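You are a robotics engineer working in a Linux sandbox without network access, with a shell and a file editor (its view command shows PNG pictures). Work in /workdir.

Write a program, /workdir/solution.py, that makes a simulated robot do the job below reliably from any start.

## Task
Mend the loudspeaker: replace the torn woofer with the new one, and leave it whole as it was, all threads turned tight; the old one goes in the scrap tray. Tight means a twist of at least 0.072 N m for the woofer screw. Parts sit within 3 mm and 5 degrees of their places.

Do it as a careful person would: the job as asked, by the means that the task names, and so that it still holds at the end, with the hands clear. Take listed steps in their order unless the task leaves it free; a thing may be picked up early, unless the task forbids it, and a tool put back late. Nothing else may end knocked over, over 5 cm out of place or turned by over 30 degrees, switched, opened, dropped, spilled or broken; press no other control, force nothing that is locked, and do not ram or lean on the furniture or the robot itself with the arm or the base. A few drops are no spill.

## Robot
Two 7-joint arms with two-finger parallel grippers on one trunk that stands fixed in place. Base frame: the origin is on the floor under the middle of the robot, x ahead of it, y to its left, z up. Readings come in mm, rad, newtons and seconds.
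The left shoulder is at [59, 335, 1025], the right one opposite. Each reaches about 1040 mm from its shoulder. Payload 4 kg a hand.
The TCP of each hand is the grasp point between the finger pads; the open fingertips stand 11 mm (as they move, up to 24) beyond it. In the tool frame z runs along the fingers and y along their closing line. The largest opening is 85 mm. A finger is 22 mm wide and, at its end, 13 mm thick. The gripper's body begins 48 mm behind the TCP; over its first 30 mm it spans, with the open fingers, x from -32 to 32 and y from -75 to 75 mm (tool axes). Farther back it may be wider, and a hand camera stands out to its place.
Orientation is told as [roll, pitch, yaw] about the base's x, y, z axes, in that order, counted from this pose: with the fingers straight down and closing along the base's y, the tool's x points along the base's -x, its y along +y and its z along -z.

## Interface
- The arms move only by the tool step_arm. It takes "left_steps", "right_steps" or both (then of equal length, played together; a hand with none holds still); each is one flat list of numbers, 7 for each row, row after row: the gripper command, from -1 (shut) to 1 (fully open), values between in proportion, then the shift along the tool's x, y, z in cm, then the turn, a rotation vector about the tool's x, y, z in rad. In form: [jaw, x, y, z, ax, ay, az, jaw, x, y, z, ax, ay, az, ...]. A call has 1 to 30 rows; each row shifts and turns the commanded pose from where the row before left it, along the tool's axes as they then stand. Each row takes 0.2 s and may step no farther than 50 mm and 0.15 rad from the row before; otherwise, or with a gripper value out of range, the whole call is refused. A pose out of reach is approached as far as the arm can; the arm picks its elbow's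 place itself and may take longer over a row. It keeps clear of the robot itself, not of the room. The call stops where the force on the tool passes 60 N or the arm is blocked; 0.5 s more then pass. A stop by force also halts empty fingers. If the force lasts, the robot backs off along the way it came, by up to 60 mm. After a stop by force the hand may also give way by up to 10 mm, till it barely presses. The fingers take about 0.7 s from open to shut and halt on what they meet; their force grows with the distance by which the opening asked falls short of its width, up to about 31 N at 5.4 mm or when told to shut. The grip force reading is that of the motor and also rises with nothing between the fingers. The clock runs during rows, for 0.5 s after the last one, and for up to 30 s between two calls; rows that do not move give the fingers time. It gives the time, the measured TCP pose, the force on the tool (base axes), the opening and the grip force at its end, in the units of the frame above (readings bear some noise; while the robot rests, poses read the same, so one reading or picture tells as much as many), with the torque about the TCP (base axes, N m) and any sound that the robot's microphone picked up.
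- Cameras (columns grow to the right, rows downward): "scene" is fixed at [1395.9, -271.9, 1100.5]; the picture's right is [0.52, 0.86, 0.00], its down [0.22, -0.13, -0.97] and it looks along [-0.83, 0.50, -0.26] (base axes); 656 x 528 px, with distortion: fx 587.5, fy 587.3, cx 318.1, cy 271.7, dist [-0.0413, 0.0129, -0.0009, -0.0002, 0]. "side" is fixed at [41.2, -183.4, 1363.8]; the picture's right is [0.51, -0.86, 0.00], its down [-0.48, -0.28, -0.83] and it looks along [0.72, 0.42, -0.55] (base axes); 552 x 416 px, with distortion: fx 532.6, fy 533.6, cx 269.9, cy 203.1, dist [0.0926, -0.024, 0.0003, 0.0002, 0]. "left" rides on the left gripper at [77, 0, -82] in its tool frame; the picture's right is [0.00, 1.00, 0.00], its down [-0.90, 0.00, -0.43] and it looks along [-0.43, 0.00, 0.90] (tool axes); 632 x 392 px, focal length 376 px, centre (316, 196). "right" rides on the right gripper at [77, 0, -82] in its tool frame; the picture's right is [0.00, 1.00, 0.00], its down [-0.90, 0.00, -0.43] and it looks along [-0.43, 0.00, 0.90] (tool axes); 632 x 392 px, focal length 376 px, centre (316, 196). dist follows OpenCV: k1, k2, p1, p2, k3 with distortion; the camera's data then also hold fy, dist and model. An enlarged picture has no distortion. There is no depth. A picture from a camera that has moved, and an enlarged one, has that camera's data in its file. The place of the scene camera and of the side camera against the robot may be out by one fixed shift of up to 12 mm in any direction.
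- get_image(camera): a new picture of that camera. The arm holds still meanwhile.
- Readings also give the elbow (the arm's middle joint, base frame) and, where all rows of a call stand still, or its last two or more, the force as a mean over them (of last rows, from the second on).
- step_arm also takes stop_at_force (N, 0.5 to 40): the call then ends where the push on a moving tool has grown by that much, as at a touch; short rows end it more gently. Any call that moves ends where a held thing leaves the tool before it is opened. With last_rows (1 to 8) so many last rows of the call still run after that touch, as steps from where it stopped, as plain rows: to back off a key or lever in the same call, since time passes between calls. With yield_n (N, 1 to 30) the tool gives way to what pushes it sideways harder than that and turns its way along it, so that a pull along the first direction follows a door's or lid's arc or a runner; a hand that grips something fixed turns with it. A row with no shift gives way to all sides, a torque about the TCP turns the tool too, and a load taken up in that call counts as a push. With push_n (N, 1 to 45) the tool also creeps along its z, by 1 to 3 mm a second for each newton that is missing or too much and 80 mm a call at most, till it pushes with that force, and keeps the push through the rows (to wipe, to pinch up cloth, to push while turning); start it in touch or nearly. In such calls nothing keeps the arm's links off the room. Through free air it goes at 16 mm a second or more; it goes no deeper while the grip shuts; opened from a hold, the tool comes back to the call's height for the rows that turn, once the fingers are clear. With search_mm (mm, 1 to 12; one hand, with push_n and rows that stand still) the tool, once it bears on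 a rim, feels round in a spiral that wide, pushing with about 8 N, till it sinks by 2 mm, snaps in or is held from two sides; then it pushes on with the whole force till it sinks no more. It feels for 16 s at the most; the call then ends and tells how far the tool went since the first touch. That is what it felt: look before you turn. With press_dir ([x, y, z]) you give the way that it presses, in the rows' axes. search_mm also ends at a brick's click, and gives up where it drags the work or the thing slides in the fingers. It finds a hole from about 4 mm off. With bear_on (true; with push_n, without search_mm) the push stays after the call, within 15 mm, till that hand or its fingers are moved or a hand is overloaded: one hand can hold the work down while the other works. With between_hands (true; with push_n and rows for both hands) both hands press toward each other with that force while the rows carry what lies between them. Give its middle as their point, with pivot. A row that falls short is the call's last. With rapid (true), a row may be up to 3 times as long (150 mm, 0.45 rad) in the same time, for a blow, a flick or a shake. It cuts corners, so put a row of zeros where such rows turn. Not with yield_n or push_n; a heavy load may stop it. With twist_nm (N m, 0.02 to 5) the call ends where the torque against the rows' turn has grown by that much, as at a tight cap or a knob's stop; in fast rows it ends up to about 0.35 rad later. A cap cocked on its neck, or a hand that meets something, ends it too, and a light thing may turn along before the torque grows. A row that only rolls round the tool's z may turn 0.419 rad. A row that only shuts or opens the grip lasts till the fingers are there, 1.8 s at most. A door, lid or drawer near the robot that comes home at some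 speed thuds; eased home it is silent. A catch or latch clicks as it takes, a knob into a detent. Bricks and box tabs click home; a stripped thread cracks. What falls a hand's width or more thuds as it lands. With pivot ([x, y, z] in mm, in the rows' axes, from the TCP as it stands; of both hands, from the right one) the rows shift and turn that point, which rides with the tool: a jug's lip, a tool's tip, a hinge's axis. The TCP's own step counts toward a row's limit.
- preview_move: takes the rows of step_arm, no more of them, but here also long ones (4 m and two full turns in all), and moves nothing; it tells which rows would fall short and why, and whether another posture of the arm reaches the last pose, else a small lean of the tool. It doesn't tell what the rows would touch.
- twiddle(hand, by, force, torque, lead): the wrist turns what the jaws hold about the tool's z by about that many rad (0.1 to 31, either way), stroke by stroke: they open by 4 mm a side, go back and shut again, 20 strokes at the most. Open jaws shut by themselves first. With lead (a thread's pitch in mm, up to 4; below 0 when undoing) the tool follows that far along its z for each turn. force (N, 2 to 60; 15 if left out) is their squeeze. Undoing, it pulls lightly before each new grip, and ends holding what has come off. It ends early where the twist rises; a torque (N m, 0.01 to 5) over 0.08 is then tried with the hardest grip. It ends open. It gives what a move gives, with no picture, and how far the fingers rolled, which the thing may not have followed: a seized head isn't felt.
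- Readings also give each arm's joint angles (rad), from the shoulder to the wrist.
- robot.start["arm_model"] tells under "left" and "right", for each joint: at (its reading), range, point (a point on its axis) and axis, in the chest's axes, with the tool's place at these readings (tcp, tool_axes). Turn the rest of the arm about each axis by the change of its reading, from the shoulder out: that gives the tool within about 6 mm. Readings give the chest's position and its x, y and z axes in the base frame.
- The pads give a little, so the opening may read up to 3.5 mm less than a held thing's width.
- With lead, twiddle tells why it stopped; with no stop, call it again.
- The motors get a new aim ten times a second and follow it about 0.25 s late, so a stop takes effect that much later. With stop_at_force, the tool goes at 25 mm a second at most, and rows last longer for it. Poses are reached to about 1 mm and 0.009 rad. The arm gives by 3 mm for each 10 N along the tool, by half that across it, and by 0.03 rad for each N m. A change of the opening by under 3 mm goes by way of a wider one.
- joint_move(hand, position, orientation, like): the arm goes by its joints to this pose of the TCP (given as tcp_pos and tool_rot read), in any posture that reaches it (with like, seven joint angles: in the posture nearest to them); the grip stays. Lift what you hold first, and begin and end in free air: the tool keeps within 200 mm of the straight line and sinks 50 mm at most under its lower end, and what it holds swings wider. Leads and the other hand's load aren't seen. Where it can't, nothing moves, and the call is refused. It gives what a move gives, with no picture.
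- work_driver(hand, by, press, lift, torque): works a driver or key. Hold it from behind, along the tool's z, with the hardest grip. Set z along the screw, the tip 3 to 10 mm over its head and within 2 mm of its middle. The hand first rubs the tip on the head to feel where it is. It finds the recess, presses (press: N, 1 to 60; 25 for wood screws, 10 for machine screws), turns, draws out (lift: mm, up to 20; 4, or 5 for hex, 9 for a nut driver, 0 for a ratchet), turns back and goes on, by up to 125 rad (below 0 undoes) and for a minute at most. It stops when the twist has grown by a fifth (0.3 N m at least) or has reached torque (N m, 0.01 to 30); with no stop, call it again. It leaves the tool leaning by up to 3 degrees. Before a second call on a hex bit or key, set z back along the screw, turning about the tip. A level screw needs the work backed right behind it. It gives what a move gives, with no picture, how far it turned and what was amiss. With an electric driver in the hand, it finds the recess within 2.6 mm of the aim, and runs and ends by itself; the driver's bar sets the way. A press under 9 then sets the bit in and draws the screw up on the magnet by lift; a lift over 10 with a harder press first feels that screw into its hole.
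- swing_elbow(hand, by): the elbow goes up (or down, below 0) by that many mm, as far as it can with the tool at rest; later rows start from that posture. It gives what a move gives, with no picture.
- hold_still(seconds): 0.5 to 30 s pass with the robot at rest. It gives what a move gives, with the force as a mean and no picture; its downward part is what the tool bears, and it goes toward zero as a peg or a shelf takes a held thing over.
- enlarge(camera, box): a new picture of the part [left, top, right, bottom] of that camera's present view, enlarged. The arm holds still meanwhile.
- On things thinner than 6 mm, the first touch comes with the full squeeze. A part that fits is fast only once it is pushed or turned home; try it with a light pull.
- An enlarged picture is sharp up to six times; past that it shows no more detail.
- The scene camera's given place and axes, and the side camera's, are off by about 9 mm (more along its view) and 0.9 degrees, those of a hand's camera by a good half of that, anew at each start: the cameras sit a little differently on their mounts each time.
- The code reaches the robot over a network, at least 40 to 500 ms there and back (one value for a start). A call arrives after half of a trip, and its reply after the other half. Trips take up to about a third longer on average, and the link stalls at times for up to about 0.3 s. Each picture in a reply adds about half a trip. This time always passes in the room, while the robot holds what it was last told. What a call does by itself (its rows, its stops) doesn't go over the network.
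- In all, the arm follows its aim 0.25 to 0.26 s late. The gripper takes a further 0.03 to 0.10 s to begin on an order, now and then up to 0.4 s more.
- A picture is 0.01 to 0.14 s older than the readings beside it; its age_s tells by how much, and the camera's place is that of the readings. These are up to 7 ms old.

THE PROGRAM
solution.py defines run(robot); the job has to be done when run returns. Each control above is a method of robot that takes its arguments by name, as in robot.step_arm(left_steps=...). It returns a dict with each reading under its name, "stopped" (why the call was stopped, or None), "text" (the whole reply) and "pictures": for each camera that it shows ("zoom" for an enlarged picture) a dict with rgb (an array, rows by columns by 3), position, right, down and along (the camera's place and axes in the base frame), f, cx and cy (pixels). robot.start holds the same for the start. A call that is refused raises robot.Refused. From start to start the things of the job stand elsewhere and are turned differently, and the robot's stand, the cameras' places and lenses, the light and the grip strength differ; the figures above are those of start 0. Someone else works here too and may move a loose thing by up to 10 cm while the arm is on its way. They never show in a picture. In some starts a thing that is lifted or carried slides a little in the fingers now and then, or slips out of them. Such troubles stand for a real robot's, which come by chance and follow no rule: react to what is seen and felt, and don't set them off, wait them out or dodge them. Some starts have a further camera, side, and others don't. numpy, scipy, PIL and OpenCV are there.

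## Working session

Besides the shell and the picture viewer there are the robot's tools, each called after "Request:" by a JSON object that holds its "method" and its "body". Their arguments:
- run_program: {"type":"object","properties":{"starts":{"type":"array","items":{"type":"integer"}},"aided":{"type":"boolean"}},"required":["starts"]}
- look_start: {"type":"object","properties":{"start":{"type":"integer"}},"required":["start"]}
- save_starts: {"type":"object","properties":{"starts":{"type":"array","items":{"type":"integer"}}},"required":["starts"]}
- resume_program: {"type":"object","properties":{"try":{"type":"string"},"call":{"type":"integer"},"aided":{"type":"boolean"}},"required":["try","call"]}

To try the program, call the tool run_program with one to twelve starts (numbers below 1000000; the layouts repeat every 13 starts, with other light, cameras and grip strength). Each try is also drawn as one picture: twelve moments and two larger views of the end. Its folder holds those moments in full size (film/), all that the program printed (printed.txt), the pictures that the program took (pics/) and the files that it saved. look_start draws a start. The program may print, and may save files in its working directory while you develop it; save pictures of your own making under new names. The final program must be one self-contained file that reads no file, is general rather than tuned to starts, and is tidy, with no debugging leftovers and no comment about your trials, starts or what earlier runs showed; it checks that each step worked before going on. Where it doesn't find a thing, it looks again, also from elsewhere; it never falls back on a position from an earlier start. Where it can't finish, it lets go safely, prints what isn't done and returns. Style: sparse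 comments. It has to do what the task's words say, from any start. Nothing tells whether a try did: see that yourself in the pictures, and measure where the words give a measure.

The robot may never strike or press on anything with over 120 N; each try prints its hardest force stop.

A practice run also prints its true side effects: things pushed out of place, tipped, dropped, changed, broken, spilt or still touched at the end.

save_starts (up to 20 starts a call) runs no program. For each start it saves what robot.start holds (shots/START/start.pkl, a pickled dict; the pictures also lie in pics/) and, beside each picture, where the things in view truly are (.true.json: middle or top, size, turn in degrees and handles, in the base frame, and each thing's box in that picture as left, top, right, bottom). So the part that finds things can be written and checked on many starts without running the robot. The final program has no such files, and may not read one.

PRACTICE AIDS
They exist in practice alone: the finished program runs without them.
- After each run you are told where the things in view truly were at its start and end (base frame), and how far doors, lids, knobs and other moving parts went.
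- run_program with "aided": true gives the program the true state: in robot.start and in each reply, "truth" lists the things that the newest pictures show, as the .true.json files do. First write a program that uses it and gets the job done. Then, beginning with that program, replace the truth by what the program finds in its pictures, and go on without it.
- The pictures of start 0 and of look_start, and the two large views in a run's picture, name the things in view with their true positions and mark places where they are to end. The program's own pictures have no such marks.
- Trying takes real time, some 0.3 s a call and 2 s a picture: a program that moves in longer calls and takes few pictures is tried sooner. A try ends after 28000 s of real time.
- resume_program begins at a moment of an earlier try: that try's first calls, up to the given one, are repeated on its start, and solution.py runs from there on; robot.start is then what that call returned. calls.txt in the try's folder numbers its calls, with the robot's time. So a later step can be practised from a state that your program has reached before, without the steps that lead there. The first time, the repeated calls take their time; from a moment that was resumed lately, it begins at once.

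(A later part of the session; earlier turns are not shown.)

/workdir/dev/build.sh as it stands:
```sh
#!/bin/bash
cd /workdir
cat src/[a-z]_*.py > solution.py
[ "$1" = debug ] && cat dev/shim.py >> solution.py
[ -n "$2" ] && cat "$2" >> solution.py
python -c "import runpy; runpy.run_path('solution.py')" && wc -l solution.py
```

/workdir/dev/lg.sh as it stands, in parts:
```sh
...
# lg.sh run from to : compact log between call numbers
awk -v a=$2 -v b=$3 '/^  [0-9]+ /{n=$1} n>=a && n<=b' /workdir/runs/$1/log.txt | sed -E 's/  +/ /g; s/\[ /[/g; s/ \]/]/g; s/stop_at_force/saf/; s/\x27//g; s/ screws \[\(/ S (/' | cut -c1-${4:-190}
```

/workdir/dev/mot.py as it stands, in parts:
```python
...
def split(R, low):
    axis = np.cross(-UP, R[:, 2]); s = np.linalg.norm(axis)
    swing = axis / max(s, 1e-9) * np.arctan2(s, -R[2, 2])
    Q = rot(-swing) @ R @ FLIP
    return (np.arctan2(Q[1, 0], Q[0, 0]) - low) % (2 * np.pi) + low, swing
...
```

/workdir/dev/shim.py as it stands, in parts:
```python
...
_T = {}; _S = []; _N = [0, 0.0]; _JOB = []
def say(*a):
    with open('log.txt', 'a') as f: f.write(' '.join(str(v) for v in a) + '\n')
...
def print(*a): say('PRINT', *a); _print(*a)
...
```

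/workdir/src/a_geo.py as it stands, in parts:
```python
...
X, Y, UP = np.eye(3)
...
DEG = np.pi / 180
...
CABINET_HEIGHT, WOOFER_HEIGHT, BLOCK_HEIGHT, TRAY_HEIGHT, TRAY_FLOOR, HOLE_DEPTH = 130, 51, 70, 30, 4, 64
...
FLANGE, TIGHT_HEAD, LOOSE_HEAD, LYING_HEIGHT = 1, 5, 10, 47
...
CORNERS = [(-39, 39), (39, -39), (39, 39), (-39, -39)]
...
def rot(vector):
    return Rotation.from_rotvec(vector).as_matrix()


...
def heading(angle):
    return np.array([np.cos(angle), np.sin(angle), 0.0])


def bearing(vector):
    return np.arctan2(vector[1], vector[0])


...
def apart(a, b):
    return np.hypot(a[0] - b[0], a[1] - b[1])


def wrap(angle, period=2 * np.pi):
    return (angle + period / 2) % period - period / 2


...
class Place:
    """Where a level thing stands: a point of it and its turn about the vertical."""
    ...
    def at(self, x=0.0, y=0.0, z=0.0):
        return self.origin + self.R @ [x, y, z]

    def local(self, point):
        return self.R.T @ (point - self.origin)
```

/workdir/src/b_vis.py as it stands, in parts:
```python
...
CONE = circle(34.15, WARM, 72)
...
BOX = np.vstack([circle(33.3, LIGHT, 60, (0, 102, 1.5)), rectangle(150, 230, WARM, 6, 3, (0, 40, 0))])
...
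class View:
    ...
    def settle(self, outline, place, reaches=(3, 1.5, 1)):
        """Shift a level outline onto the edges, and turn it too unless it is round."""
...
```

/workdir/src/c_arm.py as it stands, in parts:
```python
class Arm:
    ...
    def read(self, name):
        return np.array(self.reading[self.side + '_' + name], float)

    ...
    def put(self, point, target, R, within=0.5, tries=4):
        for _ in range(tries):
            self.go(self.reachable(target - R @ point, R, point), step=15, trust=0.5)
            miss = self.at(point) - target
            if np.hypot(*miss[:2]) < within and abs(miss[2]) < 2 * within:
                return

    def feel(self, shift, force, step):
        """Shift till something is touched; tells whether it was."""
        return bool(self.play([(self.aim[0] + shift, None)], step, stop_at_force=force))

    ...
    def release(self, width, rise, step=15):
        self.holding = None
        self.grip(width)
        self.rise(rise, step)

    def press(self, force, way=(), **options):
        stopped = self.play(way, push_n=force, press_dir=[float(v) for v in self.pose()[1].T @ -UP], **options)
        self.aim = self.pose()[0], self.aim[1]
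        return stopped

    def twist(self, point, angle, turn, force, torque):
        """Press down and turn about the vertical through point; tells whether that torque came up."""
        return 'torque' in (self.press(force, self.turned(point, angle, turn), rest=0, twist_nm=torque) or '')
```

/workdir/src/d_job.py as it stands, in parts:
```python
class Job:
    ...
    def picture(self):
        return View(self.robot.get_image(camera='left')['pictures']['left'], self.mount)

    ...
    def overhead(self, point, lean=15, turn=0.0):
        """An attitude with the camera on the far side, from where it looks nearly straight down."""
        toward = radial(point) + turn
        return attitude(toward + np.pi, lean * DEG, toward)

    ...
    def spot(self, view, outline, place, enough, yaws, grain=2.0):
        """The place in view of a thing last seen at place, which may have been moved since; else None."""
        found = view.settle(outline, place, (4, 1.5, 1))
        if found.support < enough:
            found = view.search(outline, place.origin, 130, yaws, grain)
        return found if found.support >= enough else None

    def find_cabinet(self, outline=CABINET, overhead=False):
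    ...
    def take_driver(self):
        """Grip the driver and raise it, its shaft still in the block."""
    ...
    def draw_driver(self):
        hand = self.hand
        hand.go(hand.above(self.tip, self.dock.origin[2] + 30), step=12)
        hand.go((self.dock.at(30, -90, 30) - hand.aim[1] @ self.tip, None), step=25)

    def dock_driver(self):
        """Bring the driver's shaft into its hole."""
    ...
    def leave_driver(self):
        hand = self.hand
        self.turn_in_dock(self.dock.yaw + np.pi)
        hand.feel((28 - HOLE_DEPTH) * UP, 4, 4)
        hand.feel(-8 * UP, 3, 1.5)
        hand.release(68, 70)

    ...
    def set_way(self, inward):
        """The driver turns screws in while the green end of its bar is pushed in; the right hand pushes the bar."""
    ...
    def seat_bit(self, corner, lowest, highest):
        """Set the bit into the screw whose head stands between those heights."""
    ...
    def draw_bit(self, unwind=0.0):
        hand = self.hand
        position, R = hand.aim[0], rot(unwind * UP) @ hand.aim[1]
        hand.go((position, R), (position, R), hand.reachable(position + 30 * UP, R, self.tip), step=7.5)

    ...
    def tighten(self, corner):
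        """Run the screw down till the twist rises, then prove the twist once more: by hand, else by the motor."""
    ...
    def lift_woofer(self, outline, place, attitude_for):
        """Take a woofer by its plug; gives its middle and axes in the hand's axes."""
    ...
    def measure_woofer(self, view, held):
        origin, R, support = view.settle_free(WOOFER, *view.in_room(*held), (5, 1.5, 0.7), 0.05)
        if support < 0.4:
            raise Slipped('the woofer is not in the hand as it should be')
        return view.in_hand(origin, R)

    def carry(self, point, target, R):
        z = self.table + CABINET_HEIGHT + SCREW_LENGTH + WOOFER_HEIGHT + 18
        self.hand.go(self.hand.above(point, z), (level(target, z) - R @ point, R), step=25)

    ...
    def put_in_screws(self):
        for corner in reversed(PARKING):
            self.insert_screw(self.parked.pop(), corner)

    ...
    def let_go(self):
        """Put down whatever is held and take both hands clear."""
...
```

```bash
cd /workdir; cat > dev/x7.py <<'EOF'


def _seat(j, held, offset, dyaw):
    hand, nominal = j.hand, j.overhead(j.cabinet.origin)
    def square(held):
        yaw = bearing(nominal @ held[1][:, 0])
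        return rot((yaw + wrap(j.cabinet.yaw - yaw, np.pi / 2) + dyaw) * UP) @ held[1].T
    j.carry(held[0], j.cabinet.origin, square(held))
    view = j.picture(); held = j.measure_woofer(view, held)
    j.cabinet = j.spot(view, BOX, j.cabinet, 0.25, [j.cabinet.yaw]) or j.cabinet
    goal, R = j.cabinet.at(z=FLANGE), square(held)
    hand.put(held[0], goal + (WOOFER_HEIGHT + 5) * UP, R, 1.0, 2)
    hand.feel((6 - WOOFER_HEIGHT) * UP, 3, 4)
    hand.put(held[0], goal + offset + 5 * UP, R, 0.4)
    hand.feel(-6 * UP, 3, 1.2)
    a = hand.at(held[0]) - goal; t0 = hand.reading['clock']
    st = hand.press(8, rest=2, search_mm=3)
    b = hand.at(held[0]) - goal; t1 = hand.reading['clock']; F = hand.read('force')
    txt = [l for l in hand.reading['text'].split('\n') if l and not l.startswith(('left_', 'right_', 'chest', 'clock', 'truth'))]
    hand.release(34, 45)
    c0 = j.cabinet.origin
    cone = j.find_cabinet(overhead=True).settle(CONE, Place(j.cabinet.at(z=FLANGE), 0)); t = _T['new woofer']
    say('#SEAT off', offset[:2], 'dyaw %.1f' % (dyaw / DEG), 'touch', a, 'after', b, 'F', F, '%.0fs' % (t1 - t0), 'true', t['centre'][2], t['tilt'], 'cab moved', (j.cabinet.origin - c0)[:2], 'cone', (cone.origin - j.cabinet.origin)[:2], 'screws', [s['tilt'] for s in _S], st, txt)
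def _yaws(j):
    j.find_cabinet()
    return {c: next((s['yaw'] for s in _S if apart(j.cabinet.local(np.array(s['centre'])), c) < 8), None) for c in CORNERS}
def _r(robot):
    j = Job(robot); hand = j.hand; rng = np.random.default_rng(int(abs(robot.start['left_tcp_pos'][0] * 1000 + robot.start['right_tcp_pos'][1] * 10)))
    try:
        for step in j.find_bearings, j.undo_screws, j.take_out_screws, j.scrap_old_woofer, j.fit_new_woofer: step()
        for size, dyaw in (2.5, 0), (1.6, 0), (1.0, 1.5), (2.0, 1.0), (0, 0):
            held = j.lift_woofer(CONE, Place(j.cabinet.at(z=FLANGE), j.cabinet.yaw), lambda p: j.overhead(p.origin))
            _seat(j, held, size * heading(rng.uniform(0, 6.28)), dyaw * DEG * rng.choice([-1, 1]))
        j.put_in_screws()
        j.find_cabinet(); j.take_driver(); j.set_way(True); j.draw_driver()
        for c in CORNERS: j.tighten(c)
        say('#YAWS tight', _yaws(j))
        for torque in 0.075, 0.11:
            for c in CORNERS:
                j.seat_bit(c, TIGHT_HEAD, LOOSE_HEAD)
                ok = hand.twist(j.tip, -0.29, 0.01, 4, torque)
                say('#PROOF', c, torque, ok, hand.read('torque')[2])
                j.draw_bit(0.02)
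            say('#YAWS', torque, _yaws(j))
        j.dock_driver(); j.set_way(False); j.leave_driver()
        print('done')
    except (Trouble, robot.Refused) as e:
        print('stopped', e)
    j.let_go()
_run = _r
EOF
dev/build.sh debug dev/x7.py
```

```text
1275 solution.py
```

Request:
{"method": "run_program", "body": {"starts": [201,202,203,204,205,206], "aided": true}}

```text
start 201: the program ran to its end; ended at 907 s after 546 calls; force stops 0; side effects: none; picture: runs/040_start201/film.png
truly, at the start (base frame, mm): spare loudspeaker middle [639.0, 80.0, 806.0], turned 0.0 degrees; new woofer middle [441.0, 21.0, 773.0], turned -177.0 degrees; woofer screw middle [600.0, 1.0, 867.0], turned 0.0 degrees; woofer screw middle [600.0, 79.0, 867.0], turned 0.0 degrees; woofer screw middle [678.0, 1.0, 867.0], turned 0.0 degrees; woofer screw middle [678.0, 79.0, 867.0], turned 0.0 degrees; torn woofer middle [639.0, 40.0, 853.0], turned 0.0 degrees; scrap tray top [835.0, 25.0, 744.0], turned 0.0 degrees; electric cross screwdriver middle [379.0, 214.0, 899.0], turned -16.0 degrees; cross screwdriver middle [459.0, 191.0, 841.0], turned -16.0 degrees; way bar (green end pushed in: it drives in; red: o middle [380.0, 219.0, 848.0], slid to -5.0 (shut -5.0, open 5.0); electric cross screwdriver shaft middle [378.0, 214.0, 795.0], turned to -0.0 degrees (shut 0.0, open 360.0); tool block middle [419.0, 202.0, 775.0], turned -16.0 degrees; leaflet middle [731.0, 419.0, 873.0], turned -9.0 degrees
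truly, at the end (base frame, mm): spare loudspeaker middle [634.0, 78.0, 806.0], turned -2.0 degrees; new woofer middle [633.0, 38.0, 853.0], turned 178.0 degrees; woofer screw middle [593.0, 0.0, 867.0], turned 102.0 degrees; woofer screw middle [595.0, 78.0, 867.0], turned 16.0 degrees; woofer screw middle [671.0, -2.0, 867.0], turned 6.0 degrees; woofer screw middle [673.0, 76.0, 867.0], turned 174.0 degrees; torn woofer middle [818.0, 32.0, 777.0], turned 1.0 degrees; electric cross screwdriver middle [381.0, 215.0, 899.0], turned -16.0 degrees; way bar (green end pushed in: it drives in; red: o middle [381.0, 219.0, 848.0], slid to -5.0 (shut -5.0, open 5.0); cross screwdriver middle [459.0, 192.0, 841.0], turned -16.0 degrees; electric cross screwdriver shaft middle [379.0, 213.0, 795.0], turned to 7919.5 degrees (shut 0.0, open 360.0); tool block middle [419.0, 202.0, 775.0], turned -16.0 degrees
truly, parts that move: way bar (green end pushed in: it drives in; red: o slides from -5 (shut) to 5 (open) mm: -5 at the start, -5 to 5 on the way, -5 at the end; electric cross screwdriver shaft turns from 0 (shut) to 360 (open) degrees: -0 at the start, -0.3 to 17150.7 on the way, 7919.5 at the end
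done

start 202: the program ran to its end; ended at 1074 s after 576 calls; force stops 0; side effects: none; picture: runs/040_start202/film.png
truly, at the start (base frame, mm): spare loudspeaker middle [628.0, 111.0, 806.0], turned -5.0 degrees; new woofer middle [397.0, 51.0, 773.0], turned -85.0 degrees; woofer screw middle [583.0, 35.0, 867.0], turned -5.0 degrees; woofer screw middle [589.0, 113.0, 867.0], turned -5.0 degrees; woofer screw middle [660.0, 29.0, 867.0], turned -5.0 degrees; woofer screw middle [667.0, 107.0, 867.0], turned -5.0 degrees; torn woofer middle [625.0, 71.0, 853.0], turned -5.0 degrees; scrap tray top [835.0, 75.0, 744.0], turned 0.0 degrees; electric cross screwdriver middle [362.0, 248.0, 899.0], turned -14.0 degrees; cross screwdriver middle [443.0, 227.0, 841.0], turned -14.0 degrees; way bar (green end pushed in: it drives in; red: o middle [363.0, 252.0, 848.0], slid to -5.0 (shut -5.0, open 5.0); electric cross screwdriver shaft middle [362.0, 247.0, 795.0], turned to -0.0 degrees (shut 0.0, open 360.0); tool block middle [403.0, 237.0, 775.0], turned -14.0 degrees
truly, at the end (base frame, mm): spare loudspeaker middle [624.0, 111.0, 806.0], turned -7.0 degrees; new woofer middle [620.0, 70.0, 853.0], turned -97.0 degrees; woofer screw middle [576.0, 37.0, 867.0], turned 152.0 degrees; woofer screw middle [585.0, 114.0, 867.0], turned -104.0 degrees; woofer screw middle [654.0, 28.0, 867.0], turned 130.0 degrees; woofer screw middle [663.0, 105.0, 867.0], turned 107.0 degrees; torn woofer middle [818.0, 81.0, 777.0], turned 0.0 degrees; scrap tray top [835.0, 75.0, 744.0], turned 0.0 degrees; electric cross screwdriver middle [362.0, 246.0, 899.0], turned -14.0 degrees; way bar (green end pushed in: it drives in; red: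 o middle [363.0, 252.0, 849.0], slid to -5.0 (shut -5.0, open 5.0); cross screwdriver middle [444.0, 227.0, 841.0], turned -15.0 degrees; electric cross screwdriver shaft middle [362.0, 249.0, 795.0], turned to 8262.7 degrees (shut 0.0, open 360.0); tool block middle [403.0, 238.0, 775.0], turned -15.0 degrees
truly, parts that move: way bar (green end pushed in: it drives in; red: o slides from -5 (shut) to 5 (open) mm: -5 at the start, -5 to 5 on the way, -5 at the end; electric cross screwdriver shaft turns from 0 (shut) to 360 (open) degrees: -0 at the start, -0 to 17629.9 on the way, 8262.7 at the end
done

start 203: the program ran to its end; ended at 995 s after 574 calls; force stops 0; side effects: none; picture: runs/040_start203/film.png
truly, at the start (base frame, mm): spare loudspeaker middle [634.0, 77.0, 806.0], turned -10.0 degrees; new woofer middle [408.0, 4.0, 773.0], turned 174.0 degrees; woofer screw middle [583.0, 6.0, 867.0], turned -10.0 degrees; woofer screw middle [596.0, 82.0, 867.0], turned -10.0 degrees; woofer screw middle [660.0, -8.0, 867.0], turned -10.0 degrees; woofer screw middle [673.0, 69.0, 867.0], turned -10.0 degrees; torn woofer middle [628.0, 37.0, 853.0], turned -10.0 degrees; scrap tray top [835.0, 25.0, 744.0], turned 0.0 degrees; electric cross screwdriver middle [376.0, 206.0, 899.0], turned 26.0 degrees; cross screwdriver middle [451.0, 242.0, 841.0], turned 26.0 degrees; way bar (green end pushed in: it drives in; red: o middle [374.0, 210.0, 848.0], slid to -5.0 (shut -5.0, open 5.0); electric cross screwdriver shaft middle [376.0, 205.0, 795.0], turned to -0.0 degrees (shut 0.0, open 360.0); tool block middle [414.0, 224.0, 775.0], turned 26.0 degrees
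truly, at the end (base frame, mm): spare loudspeaker middle [630.0, 76.0, 806.0], turned -11.0 degrees; new woofer middle [623.0, 36.0, 853.0], turned 169.0 degrees; woofer screw middle [576.0, 6.0, 867.0], turned -14.0 degrees; woofer screw middle [592.0, 82.0, 867.0], turned -4.0 degrees; woofer screw middle [653.0, -9.0, 867.0], turned -25.0 degrees; woofer screw middle [668.0, 67.0, 867.0], turned -31.0 degrees; torn woofer middle [818.0, 30.0, 777.0], turned -5.0 degrees; scrap tray top [835.0, 25.0, 744.0], turned 0.0 degrees; electric cross screwdriver middle [379.0, 206.0, 899.0], turned 27.0 degrees; way bar (green end pushed in: it drives in; red: o middle [376.0, 210.0, 848.0], slid to -5.0 (shut -5.0, open 5.0); cross screwdriver middle [451.0, 242.0, 841.0], turned 26.0 degrees; electric cross screwdriver shaft middle [377.0, 205.0, 795.0], turned to 6632.3 degrees (shut 0.0, open 360.0); tool block middle [414.0, 224.0, 775.0], turned 26.0 degrees
truly, parts that move: way bar (green end pushed in: it drives in; red: o slides from -5 (shut) to 5 (open) mm: -5 at the start, -5 to 5 on the way, -5 at the end; electric cross screwdriver shaft turns from 0 (shut) to 360 (open) degrees: -0 at the start, -0.3 to 16172.6 on the way, 6632.3 at the end
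done

start 204: the program ran to its end; ended at 962 s after 557 calls; force stops 0; side effects: none; picture: runs/040_start204/film.png
truly, at the start (base frame, mm): spare loudspeaker middle [640.0, 227.0, 806.0], turned -5.0 degrees; new woofer middle [401.0, 87.0, 773.0], turned 69.0 degrees; woofer screw middle [594.0, 152.0, 867.0], turned -5.0 degrees; woofer screw middle [601.0, 229.0, 867.0], turned -5.0 degrees; woofer screw middle [672.0, 145.0, 867.0], turned -5.0 degrees; woofer screw middle [679.0, 222.0, 867.0], turned -5.0 degrees; torn woofer middle [637.0, 187.0, 853.0], turned -5.0 degrees; scrap tray top [835.0, 125.0, 744.0], turned 0.0 degrees; cross screwdriver middle [429.0, 204.0, 841.0], turned -1.0 degrees; electric cross screwdriver middle [345.0, 206.0, 899.0], turned -1.0 degrees; leaflet middle [672.0, 508.0, 873.0], turned 11.0 degrees; way bar (green end pushed in: it drives in; red: o middle [345.0, 211.0, 848.0], slid to -5.0 (shut -5.0, open 5.0); electric cross screwdriver shaft middle [345.0, 205.0, 795.0], turned to -0.0 degrees (shut 0.0, open 360.0); tool block middle [388.0, 204.0, 775.0], turned -1.0 degrees; screw stand middle [802.0, 282.0, 746.0], turned 12.0 degrees
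truly, at the end (base frame, mm): spare loudspeaker middle [639.0, 226.0, 806.0], turned -6.0 degrees; new woofer middle [634.0, 187.0, 853.0], turned 84.0 degrees; woofer screw middle [592.0, 152.0, 867.0], turned 95.0 degrees; woofer screw middle [670.0, 144.0, 867.0], turned -1.0 degrees; woofer screw middle [677.0, 221.0, 867.0], turned -20.0 degrees; torn woofer middle [820.0, 130.0, 777.0], turned -5.0 degrees; scrap tray top [835.0, 125.0, 744.0], turned 0.0 degrees; electric cross screwdriver middle [347.0, 208.0, 899.0], turned -1.0 degrees; way bar (green end pushed in: it drives in; red: o middle [347.0, 212.0, 848.0], slid to -5.0 (shut -5.0, open 5.0); cross screwdriver middle [431.0, 205.0, 841.0], turned -1.0 degrees; electric cross screwdriver shaft middle [346.0, 206.0, 795.0], turned to 7082.6 degrees (shut 0.0, open 360.0); tool block middle [388.0, 205.0, 775.0], turned -1.0 degrees
truly, parts that move: way bar (green end pushed in: it drives in; red: o slides from -5 (shut) to 5 (open) mm: -5 at the start, -5 to 5 on the way, -5 at the end; electric cross screwdriver shaft turns from 0 (shut) to 360 (open) degrees: -0 at the start, -0 to 16347.7 on the way, 7082.6 at the end
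done

start 205: the program ran to its end; ended at 633 s after 408 calls; force stops 0; side effects: none; picture: runs/040_start205/film.png
truly, at the start (base frame, mm): spare loudspeaker middle [634.0, 25.0, 806.0], turned 10.0 degrees; new woofer middle [376.0, -28.0, 773.0], turned -70.0 degrees; woofer screw middle [610.0, -60.0, 867.0], turned 10.0 degrees; woofer screw middle [596.0, 17.0, 867.0], turned 10.0 degrees; woofer screw middle [687.0, -46.0, 867.0], turned 10.0 degrees; woofer screw middle [673.0, 31.0, 867.0], turned 10.0 degrees; torn woofer middle [641.0, -15.0, 853.0], turned 10.0 degrees; scrap tray top [835.0, -25.0, 744.0], turned 0.0 degrees; electric cross screwdriver middle [379.0, 178.0, 899.0], turned -16.0 degrees; cross screwdriver middle [459.0, 154.0, 841.0], turned -16.0 degrees; way bar (green end pushed in: it drives in; red: o middle [380.0, 183.0, 848.0], slid to -5.0 (shut -5.0, open 5.0); electric cross screwdriver shaft middle [379.0, 178.0, 795.0], turned to -0.0 degrees (shut 0.0, open 360.0); tool block middle [419.0, 166.0, 775.0], turned -16.0 degrees
truly, at the end (base frame, mm): spare loudspeaker middle [634.0, 24.0, 806.0], turned 10.0 degrees; new woofer middle [640.0, -14.0, 853.0], turned -80.0 degrees; woofer screw middle [581.0, 65.0, 873.0], turned 103.0 degrees; woofer screw middle [563.0, 110.0, 878.0], turned 11.0 degrees; woofer screw middle [679.0, 79.0, 878.0], turned -159.0 degrees; woofer screw middle [674.0, 128.0, 878.0], turned 51.0 degrees; torn woofer middle [819.0, -18.0, 777.0], turned 17.0 degrees; scrap tray top [835.0, -25.0, 744.0], turned 0.0 degrees; cross screwdriver middle [459.0, 155.0, 841.0], turned -16.0 degrees; electric cross screwdriver middle [380.0, 174.0, 899.0],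 turned -16.0 degrees; way bar (green end pushed in: it drives in; red: o middle [381.0, 180.0, 849.0], slid to -5.0 (shut -5.0, open 5.0); tool block middle [419.0, 166.0, 775.0], turned -16.0 degrees; electric cross screwdriver shaft middle [378.0, 177.0, 795.0], turned to 15779.8 degrees (shut 0.0, open 360.0); screw stand middle [811.0, 141.0, 746.0], turned 19.0 degrees; scrap tray middle [835.0, -25.0, 755.0], turned 0.0 degrees; leaflet middle [760.0, 357.0, 873.0], turned -4.0 degrees
truly, parts that move: way bar (green end pushed in: it drives in; red: o slides from -5 (shut) to 5 (open) mm: -5 at the start, -5 to -5 on the way, -5 at the end; electric cross screwdriver shaft turns from 0 (shut) to 360 (open) degrees: -0 at the start, -0.2 to 15779.8 on the way, 15779.8 at the end
stopped a screw could not be picked up

start 206: the program ran to its end; ended at 981 s after 570 calls; force stops 0; side effects: none; picture: runs/040_start206/film.png
truly, at the start (base frame, mm): spare loudspeaker middle [646.0, 46.0, 806.0], turned 6.0 degrees; new woofer middle [379.0, -31.0, 773.0], turned 40.0 degrees; woofer screw middle [615.0, -37.0, 867.0], turned 6.0 degrees; woofer screw middle [607.0, 41.0, 867.0], turned 6.0 degrees; woofer screw middle [693.0, -28.0, 867.0], turned 6.0 degrees; woofer screw middle [685.0, 49.0, 867.0], turned 6.0 degrees; torn woofer middle [650.0, 6.0, 853.0], turned 6.0 degrees; scrap tray top [835.0, 25.0, 744.0], turned 0.0 degrees; electric cross screwdriver middle [350.0, 110.0, 899.0], turned 25.0 degrees; cross screwdriver middle [426.0, 144.0, 841.0], turned 25.0 degrees; way bar (green end pushed in: it drives in; red: o middle [348.0, 114.0, 848.0], slid to -5.0 (shut -5.0, open 5.0); electric cross screwdriver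 shaft middle [351.0, 109.0, 795.0], turned to -0.0 degrees (shut 0.0, open 360.0); tool block middle [389.0, 127.0, 775.0], turned 25.0 degrees; leaflet middle [728.0, 390.0, 873.0], turned -18.0 degrees
truly, at the end (base frame, mm): spare loudspeaker middle [643.0, 46.0, 806.0], turned 5.0 degrees; new woofer middle [647.0, 6.0, 853.0], turned 5.0 degrees; woofer screw middle [611.0, -37.0, 867.0], turned 28.0 degrees; woofer screw middle [604.0, 41.0, 867.0], turned -8.0 degrees; woofer screw middle [688.0, -30.0, 867.0], turned -5.0 degrees; woofer screw middle [682.0, 48.0, 867.0], turned -28.0 degrees; torn woofer middle [820.0, 31.0, 777.0], turned 14.0 degrees; scrap tray top [835.0, 25.0, 744.0], turned 0.0 degrees; electric cross screwdriver middle [354.0, 109.0, 899.0], turned 26.0 degrees; way bar (green end pushed in: it drives in; red: o middle [350.0, 113.0, 848.0], slid to -5.0 (shut -5.0, open 5.0); cross screwdriver middle [426.0, 145.0, 841.0], turned 25.0 degrees; electric cross screwdriver shaft middle [351.0, 109.0, 795.0], turned to 6908.0 degrees (shut 0.0, open 360.0); tool block middle [389.0, 127.0, 775.0], turned 25.0 degrees
truly, parts that move: way bar (green end pushed in: it drives in; red: o slides from -5 (shut) to 5 (open) mm: -5 at the start, -5 to 5 on the way, -5 at the end; electric cross screwdriver shaft turns from 0 (shut) to 360 (open) degrees: -0 at the start, -0 to 16302 on the way, 6908 at the end
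done
```

```bash
cd /workdir; for s in 201 202 203 204 205 206; do echo == $s; grep -E "#SEAT" runs/040_start$s/log.txt | sed -E 's/  +/ /g; s/\[ /[/g; s/ \]/]/g; s/the left tool went since the first touch//' | cut -c1-330; grep -E "#YAWS" runs/040_start$s/log.txt; grep "#PROOF" runs/040_start$s/log.txt | awk '{printf "%s:%s:%s  ",$4,$5,$6} END {print ""}'; done
```

```text
== 201
#SEAT off [-0.13 2.5] dyaw -0.0 touch [0.19 2.33 1.73] after [-2.05 0.21 -1.12] F [-2.2 -0.8 -1.] 12s true 853.0 0 cab moved [-1.76 -0.56] cone [0.43 0.96] screws [0, 0, 0, 0] stopped in row 2 (left hand): it sank and bears again, or is held from two sides; the commanded pose is now the measured one ["left joints allow a turn ab
#SEAT off [1.43 -0.72] dyaw -0.0 touch [2.14 -1.15 2.53] after [-0.53 -0.43 -0.93] F [1.5 -1.9 -0.9] 16s true 853.0 0 cab moved [0.28 -0.25] cone [-0.8 0.01] screws [0, 0, 0, 0] stopped in row 2 (left hand): it sank and bears again, or is held from two sides; the commanded pose is now the measured one ["left joints allow a turn 
#SEAT off [0.56 -0.83] dyaw -1.5 touch [0.74 -1.07 2.31] after [0.69 -0.47 -1.24] F [-0.4 0.7 -1.2] 14s true 853.0 0 cab moved [0.44 -0.25] cone [0.75 -0.49] screws [0, 0, 0, 0] stopped in row 2 (left hand): it sank and bears again, or is held from two sides; the commanded pose is now the measured one ["left joints allow a turn 
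#SEAT off [1.31 -1.51] dyaw -1.0 touch [2.21 -1.26 2.68] after [0.14 -0.25 -1.29] F [0. -0.5 -0.8] 15s true 853.0 0 cab moved [-0.33 -0.26] cone [0.66 0.11] screws [0, 0, 0, 0] stopped in row 2 (left hand): it sank and bears again, or is held from two sides; the commanded pose is now the measured one ["left joints allow a turn a
#SEAT off [-0. -0.] dyaw -0.0 touch [0.88 -0.75 -0.2] after [-0.46 -0.06 -1.58] F [-0.2 1.3 5.9] 17s true 853.0 0 cab moved [0.31 0.21] cone [-0.47 -0.13] screws [0, 0, 0, 0] None ["left joints allow a turn about the tool's z of: [3.665, -3.665]", ': [-1.6, 0.7, -0.9]']
#YAWS tight {(-39, 39): 16.0, (39, -39): 17.0, (39, 39): 175.0, (-39, -39): 103.0}
#YAWS 0.075 {(-39, 39): 16.0, (39, -39): 7.0, (39, 39): 175.0, (-39, -39): 103.0}
#YAWS 0.11 {(-39, 39): 16.0, (39, -39): 6.0, (39, 39): 174.0, (-39, -39): 102.0}
0.075:True:0.06  0.075:True:0.05  0.075:False:0.02  0.075:False:-0.01  0.11:True:0.06  0.11:True:0.2  0.11:False:0.03  0.11:False:0.02  
== 202
#SEAT off [0.14 2.5] dyaw -0.0 touch [0.84 2.24 2.16] after [-1.41 -1.33 -1.2] F [0.9 -0.2 -0.7] 17s true 853.0 0 cab moved [-0.9 -0.39] cone [0.53 -0.5] screws [0, 0, 0, 0] stopped in row 2 (left hand): it sank and bears again, or is held from two sides; the commanded pose is now the measured one ["left joints allow a turn abou
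#SEAT off [0.76 -1.41] dyaw 0.0 touch [1.28 -1.6 2.16] after [-0.79 -1.09 -1.61] F [-0.1 -0.9 -1.4] 17s true 853.0 0 cab moved [-0.39 -0.25] cone [0.61 -0.32] screws [0, 0, 0, 0] stopped in row 2 (left hand): it sank and bears again, or is held from two sides; the commanded pose is now the measured one ["left joints allow a turn
#SEAT off [-0.89 0.46] dyaw -1.5 touch [-0.5 0.56 2.08] after [-1.65 0.43 0.17] F [-3.1 1.7 5.4] 17s true 856.0 0 cab moved [-2.68 -0.58] cone [2.73 0.66] screws [0, 0, 0, 0] None ["left joints allow a turn about the tool's z of: [3.665, -3.665]", ': [-0.9, -0.3, -2.0]']
#SEAT off [-1.67 -1.1] dyaw -1.0 touch [-1.79 -1.3 2.04] after [-0.61 -0.01 -1.56] F [0.5 -0.6 -1.7] 12s true 853.0 0 cab moved [-0.35 0.08] cone [0.78 0.46] screws [0, 0, 0, 0] stopped in row 2 (left hand): it sank and bears again, or is held from two sides; the commanded pose is now the measured one ["left joints allow a turn 
#SEAT off [0. 0.] dyaw 0.0 touch [-0.35 -0.33 0.92] after [-0.86 -1.27 -1.21] F [-0.3 -0.3 -0.7] 11s true 853.0 0 cab moved [-0.28 -0.2] cone [0.69 -0.44] screws [0, 0, 0, 0] stopped in row 2 (left hand): it sank and bears again, or is held from two sides; the commanded pose is now the measured one ["left joints allow a turn abo
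#YAWS tight {(-39, 39): -104.0, (39, -39): 162.0, (39, 39): 105.0, (-39, -39): 154.0}
#YAWS 0.075 {(-39, 39): -104.0, (39, -39): 130.0, (39, 39): 105.0, (-39, -39): 154.0}
#YAWS 0.11 {(-39, 39): -104.0, (39, -39): 130.0, (39, 39): 107.0, (-39, -39): 152.0}
0.075:True:0.05  0.075:True:0.12  0.075:False:0.01  0.075:False:-0.01  0.11:False:0.01  0.11:False:0.02  0.11:False:0.01  0.11:False:-0.01  
== 203
#SEAT off [0.69 -2.4] dyaw 0.0 touch [0.97 -2.79 2.89] after [-1.17 -2.71 1.04] F [0.9 -0.1 -1.4] 12s true 855.0 2 cab moved [-0.68 -0.3] cone [-1.3 -2.36] screws [0, 0, 0, 0] stopped in row 2 (left hand): it sank and bears again, or is held from two sides; the commanded pose is now the measured one ["left joints allow a turn ab
#SEAT off [0.44 -1.54] dyaw -0.0 touch [1.14 -0.75 1.5] after [-0.09 -0.79 -0.77] F [0.5 -0.1 -0.4] 11s true 853.0 0 cab moved [-0.94 -0.44] cone [0.57 -0.31] screws [0, 0, 0, 0] stopped in row 2 (left hand): it sank and bears again, or is held from two sides; the commanded pose is now the measured one ["left joints allow a turn
#SEAT off [0.17 -0.99] dyaw 1.5 touch [-0.14 -1.15 2.44] after [-0.31 0.76 -0.88] F [-0.7 0.3 -2.] 12s true 853.0 0 cab moved [-1.43 0.07] cone [1.05 0.78] screws [0, 0, 0, 0] stopped in row 2 (left hand): it sank and bears again, or is held from two sides; the commanded pose is now the measured one ["left joints allow a turn ab
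#SEAT off [1.81 -0.85] dyaw -1.0 touch [2.97 -0.8 1.71] after [0.93 -0.95 -1.06] F [-0.1 -1.1 -1.] 12s true 853.0 0 cab moved [-0.36 -0.18] cone [0.61 -0.24] screws [0, 0, 0, 0] stopped in row 2 (left hand): it sank and bears again, or is held from two sides; the commanded pose is now the measured one ["left joints allow a turn 
#SEAT off [-0. -0.] dyaw 0.0 touch [0.29 -0.69 0.03] after [-1.29 -1.33 -1.7] F [-1.9 4.1 3.9] 17s true 853.0 0 cab moved [-2.66 -0.33] cone [0.54 -0.57] screws [0, 0, 0, 0] None ["left joints allow a turn about the tool's z of: [3.665, -3.665]", ': [-1.4, -0.7, -1.4]']
#YAWS tight {(-39, 39): -4.0, (39, -39): -25.0, (39, 39): -31.0, (-39, -39): -14.0}
#YAWS 0.075 {(-39, 39): -4.0, (39, -39): -25.0, (39, 39): -31.0, (-39, -39): -14.0}
#YAWS 0.11 {(-39, 39): -4.0, (39, -39): -25.0, (39, 39): -31.0, (-39, -39): -14.0}
0.075:True:0.13  0.075:False:0.01  0.075:True:0.13  0.075:False:0.02  0.11:False:0.01  0.11:True:0.09  0.11:False:0.1  0.11:False:-0.01  
== 204
#SEAT off [-0.87 -2.34] dyaw -0.0 touch [-0.55 -1.55 1.8] after [-0.08 0.17 -0.57] F [0.2 -0.7 -1.1] 13s true 853.0 0 cab moved [0.21 0.46] cone [0.56 0.03] screws [0, 0, 0, 0] stopped in row 2 (left hand): it sank and bears again, or is held from two sides; the commanded pose is now the measured one ["left joints allow a turn a
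#SEAT off [0.45 1.54] dyaw -0.0 touch [1.23 1.41 2.59] after [-1.53 0.29 -0.77] F [1.9 -0.9 -1.9] 10s true 853.0 0 cab moved [-0.25 0.32] cone [-0.75 0.12] screws [0, 0, 0, 0] stopped in row 2 (left hand): it sank and bears again, or is held from two sides; the commanded pose is now the measured one ["left joints allow a turn ab
#SEAT off [0.98 -0.19] dyaw -1.5 touch [0.63 -0.62 2.37] after [-1.71 0.36 -0.72] F [-0.7 -0.6 0.4] 10s true 853.0 0 cab moved [-1.3 0.12] cone [0.03 0.14] screws [0, 0, 0, 0] stopped in row 2 (left hand): it sank and bears again, or is held from two sides; the commanded pose is now the measured one ["left joints allow a turn ab
#SEAT off [1.95 -0.45] dyaw -1.0 touch [2.06 -1.12 2.76] after [2.17 -0.36 -1.35] F [2.1 6.9 3.3] 17s true 853.0 0 cab moved [1.16 0.44] cone [0.15 -0.36] screws [0, 0, 0, 0] None ["left joints allow a turn about the tool's z of: [3.665, -3.84]", ': [0.0, 0.8, -3.9]']
#SEAT off [-0. 0.] dyaw 0.0 touch [0.21 0.84 -0.66] after [-1.49 1.45 -0.6] F [0.1 -0.2 -1.8] 6s true 853.0 0 cab moved [-0.37 0.4] cone [-0.63 0.92] screws [0, 0, 0, 0] stopped in row 2 (left hand): it sank and bears again, or is held from two sides; the commanded pose is now the measured one ["left joints allow a turn about th
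#YAWS tight {(-39, 39): -28.0, (39, -39): -1.0, (39, 39): -20.0, (-39, -39): 95.0}
#YAWS 0.075 {(-39, 39): -28.0, (39, -39): -1.0, (39, 39): -20.0, (-39, -39): 95.0}
#YAWS 0.11 {(-39, 39): -28.0, (39, -39): -1.0, (39, 39): -20.0, (-39, -39): 95.0}
0.075:False:0.0  0.075:True:0.05  0.075:True:0.15  0.075:False:-0.01  0.11:True:0.08  0.11:False:0.04  0.11:False:0.05  0.11:False:0.04  
== 205
#SEAT off [-1.1 -2.24] dyaw 0.0 touch [-1.87 -1.77 2.27] after [-1.03 -0.43 -1.05] F [1. 1. -0.1] 8s true 853.0 0 cab moved [-0.16 -0.02] cone [-0.49 -0.58] screws [78, 0, 0, 0] stopped in row 2 (left hand): it sank and bears again, or is held from two sides; the commanded pose is now the measured one ["left joints allow a turn 
#SEAT off [-0.61 1.48] dyaw -0.0 touch [-0.93 1.61 1.99] after [-1.12 0.94 -1.4] F [0.4 -0.8 -0.1] 13s true 853.0 0 cab moved [-0.23 0.01] cone [-0.7 0.77] screws [78, 0, 0, 0] stopped in row 2 (left hand): it sank and bears again, or is held from two sides; the commanded pose is now the measured one ["left joints allow a turn a
#SEAT off [-0.92 0.4] dyaw 1.5 touch [-1.04 0.6 2.05] after [0.03 -0.83 -1.32] F [2.7 -0.2 -1.1] 15s true 853.0 0 cab moved [0.01 -0.13] cone [-0.56 -0.62] screws [78, 0, 0, 0] stopped in row 2 (left hand): it sank and bears again, or is held from two sides; the commanded pose is now the measured one ["left joints allow a turn a
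#SEAT off [-0.3 -1.98] dyaw -1.0 touch [-0.24 -0.92 1.85] after [0.03 0.97 -1.26] F [1.2 -0.9 -1.1] 12s true 853.0 0 cab moved [-0.48 0.13] cone [0.69 1.04] screws [78, 0, 0, 0] stopped in row 2 (left hand): it sank and bears again, or is held from two sides; the commanded pose is now the measured one ["left joints allow a turn 
#SEAT off [0. 0.] dyaw -0.0 touch [0. 0.52 -0.64] after [-0.52 0.64 -0.93] F [1.3 -1.4 -1.3] 8s true 853.0 0 cab moved [-0.12 -0.08] cone [-0.87 0.77] screws [78, 0, 0, 0] stopped in row 2 (left hand): it sank and bears again, or is held from two sides; the commanded pose is now the measured one ["left joints allow a turn about 

== 206
#SEAT off [-2.49 -0.21] dyaw 0.0 touch [-2.61 -0.05 0.83] after [-0.59 0.37 -1.47] F [1.1 -0.5 -0.8] 12s true 853.0 0 cab moved [0.03 0.06] cone [-0.67 0.69] screws [0, 0, 0, 0] stopped in row 2 (left hand): it sank and bears again, or is held from two sides; the commanded pose is now the measured one ["left joints allow a turn 
#SEAT off [0.24 1.58] dyaw -0.0 touch [0.57 1.61 1.99] after [-1.34 0.48 -1.13] F [-0.8 -0.6 -1.7] 9s true 853.0 0 cab moved [-1.18 0.14] cone [0.23 0.8] screws [0, 0, 0, 0] stopped in row 2 (left hand): it sank and bears again, or is held from two sides; the commanded pose is now the measured one ["left joints allow a turn abou
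#SEAT off [-0.34 -0.94] dyaw 1.5 touch [0.87 -0.68 2.15] after [0.6 -0.68 -1.47] F [2.5 -1. -1.9] 12s true 853.0 0 cab moved [1.09 -0.35] cone [-0.69 0.49] screws [0, 0, 0, 0] stopped in row 2 (left hand): it sank and bears again, or is held from two sides; the commanded pose is now the measured one ["left joints allow a turn ab
#SEAT off [-1.34 1.49] dyaw -1.0 touch [-0.57 1.16 2.41] after [-1.94 2.88 0.28] F [-0.1 -0.4 -1.3] 9s true 855.0 2 cab moved [-1.03 0.31] cone [-0.59 2.94] screws [0, 0, 0, 0] stopped in row 2 (left hand): it sank and bears again, or is held from two sides; the commanded pose is now the measured one ["left joints allow a turn a
#SEAT off [0. 0.] dyaw -0.0 touch [0.57 -0.86 0.9] after [0.53 0.74 -1.23] F [0. 0.8 -2.5] 12s true 853.0 0 cab moved [-0.24 0.57] cone [0.7 0.69] screws [0, 0, 0, 0] stopped in row 2 (left hand): it sank and bears again, or is held from two sides; the commanded pose is now the measured one ["left joints allow a turn about the t
#YAWS tight {(-39, 39): -8.0, (39, -39): -4.0, (39, 39): -18.0, (-39, -39): 27.0}
#YAWS 0.075 {(-39, 39): -8.0, (39, -39): -4.0, (39, 39): -18.0, (-39, -39): 27.0}
#YAWS 0.11 {(-39, 39): -8.0, (39, -39): -5.0, (39, 39): -28.0, (-39, -39): 28.0}
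0.075:True:0.15  0.075:True:0.06  0.075:False:0.02  0.075:False:0.02  0.11:True:0.09  0.11:True:0.2  0.11:False:0.09  0.11:False:0.0  
```

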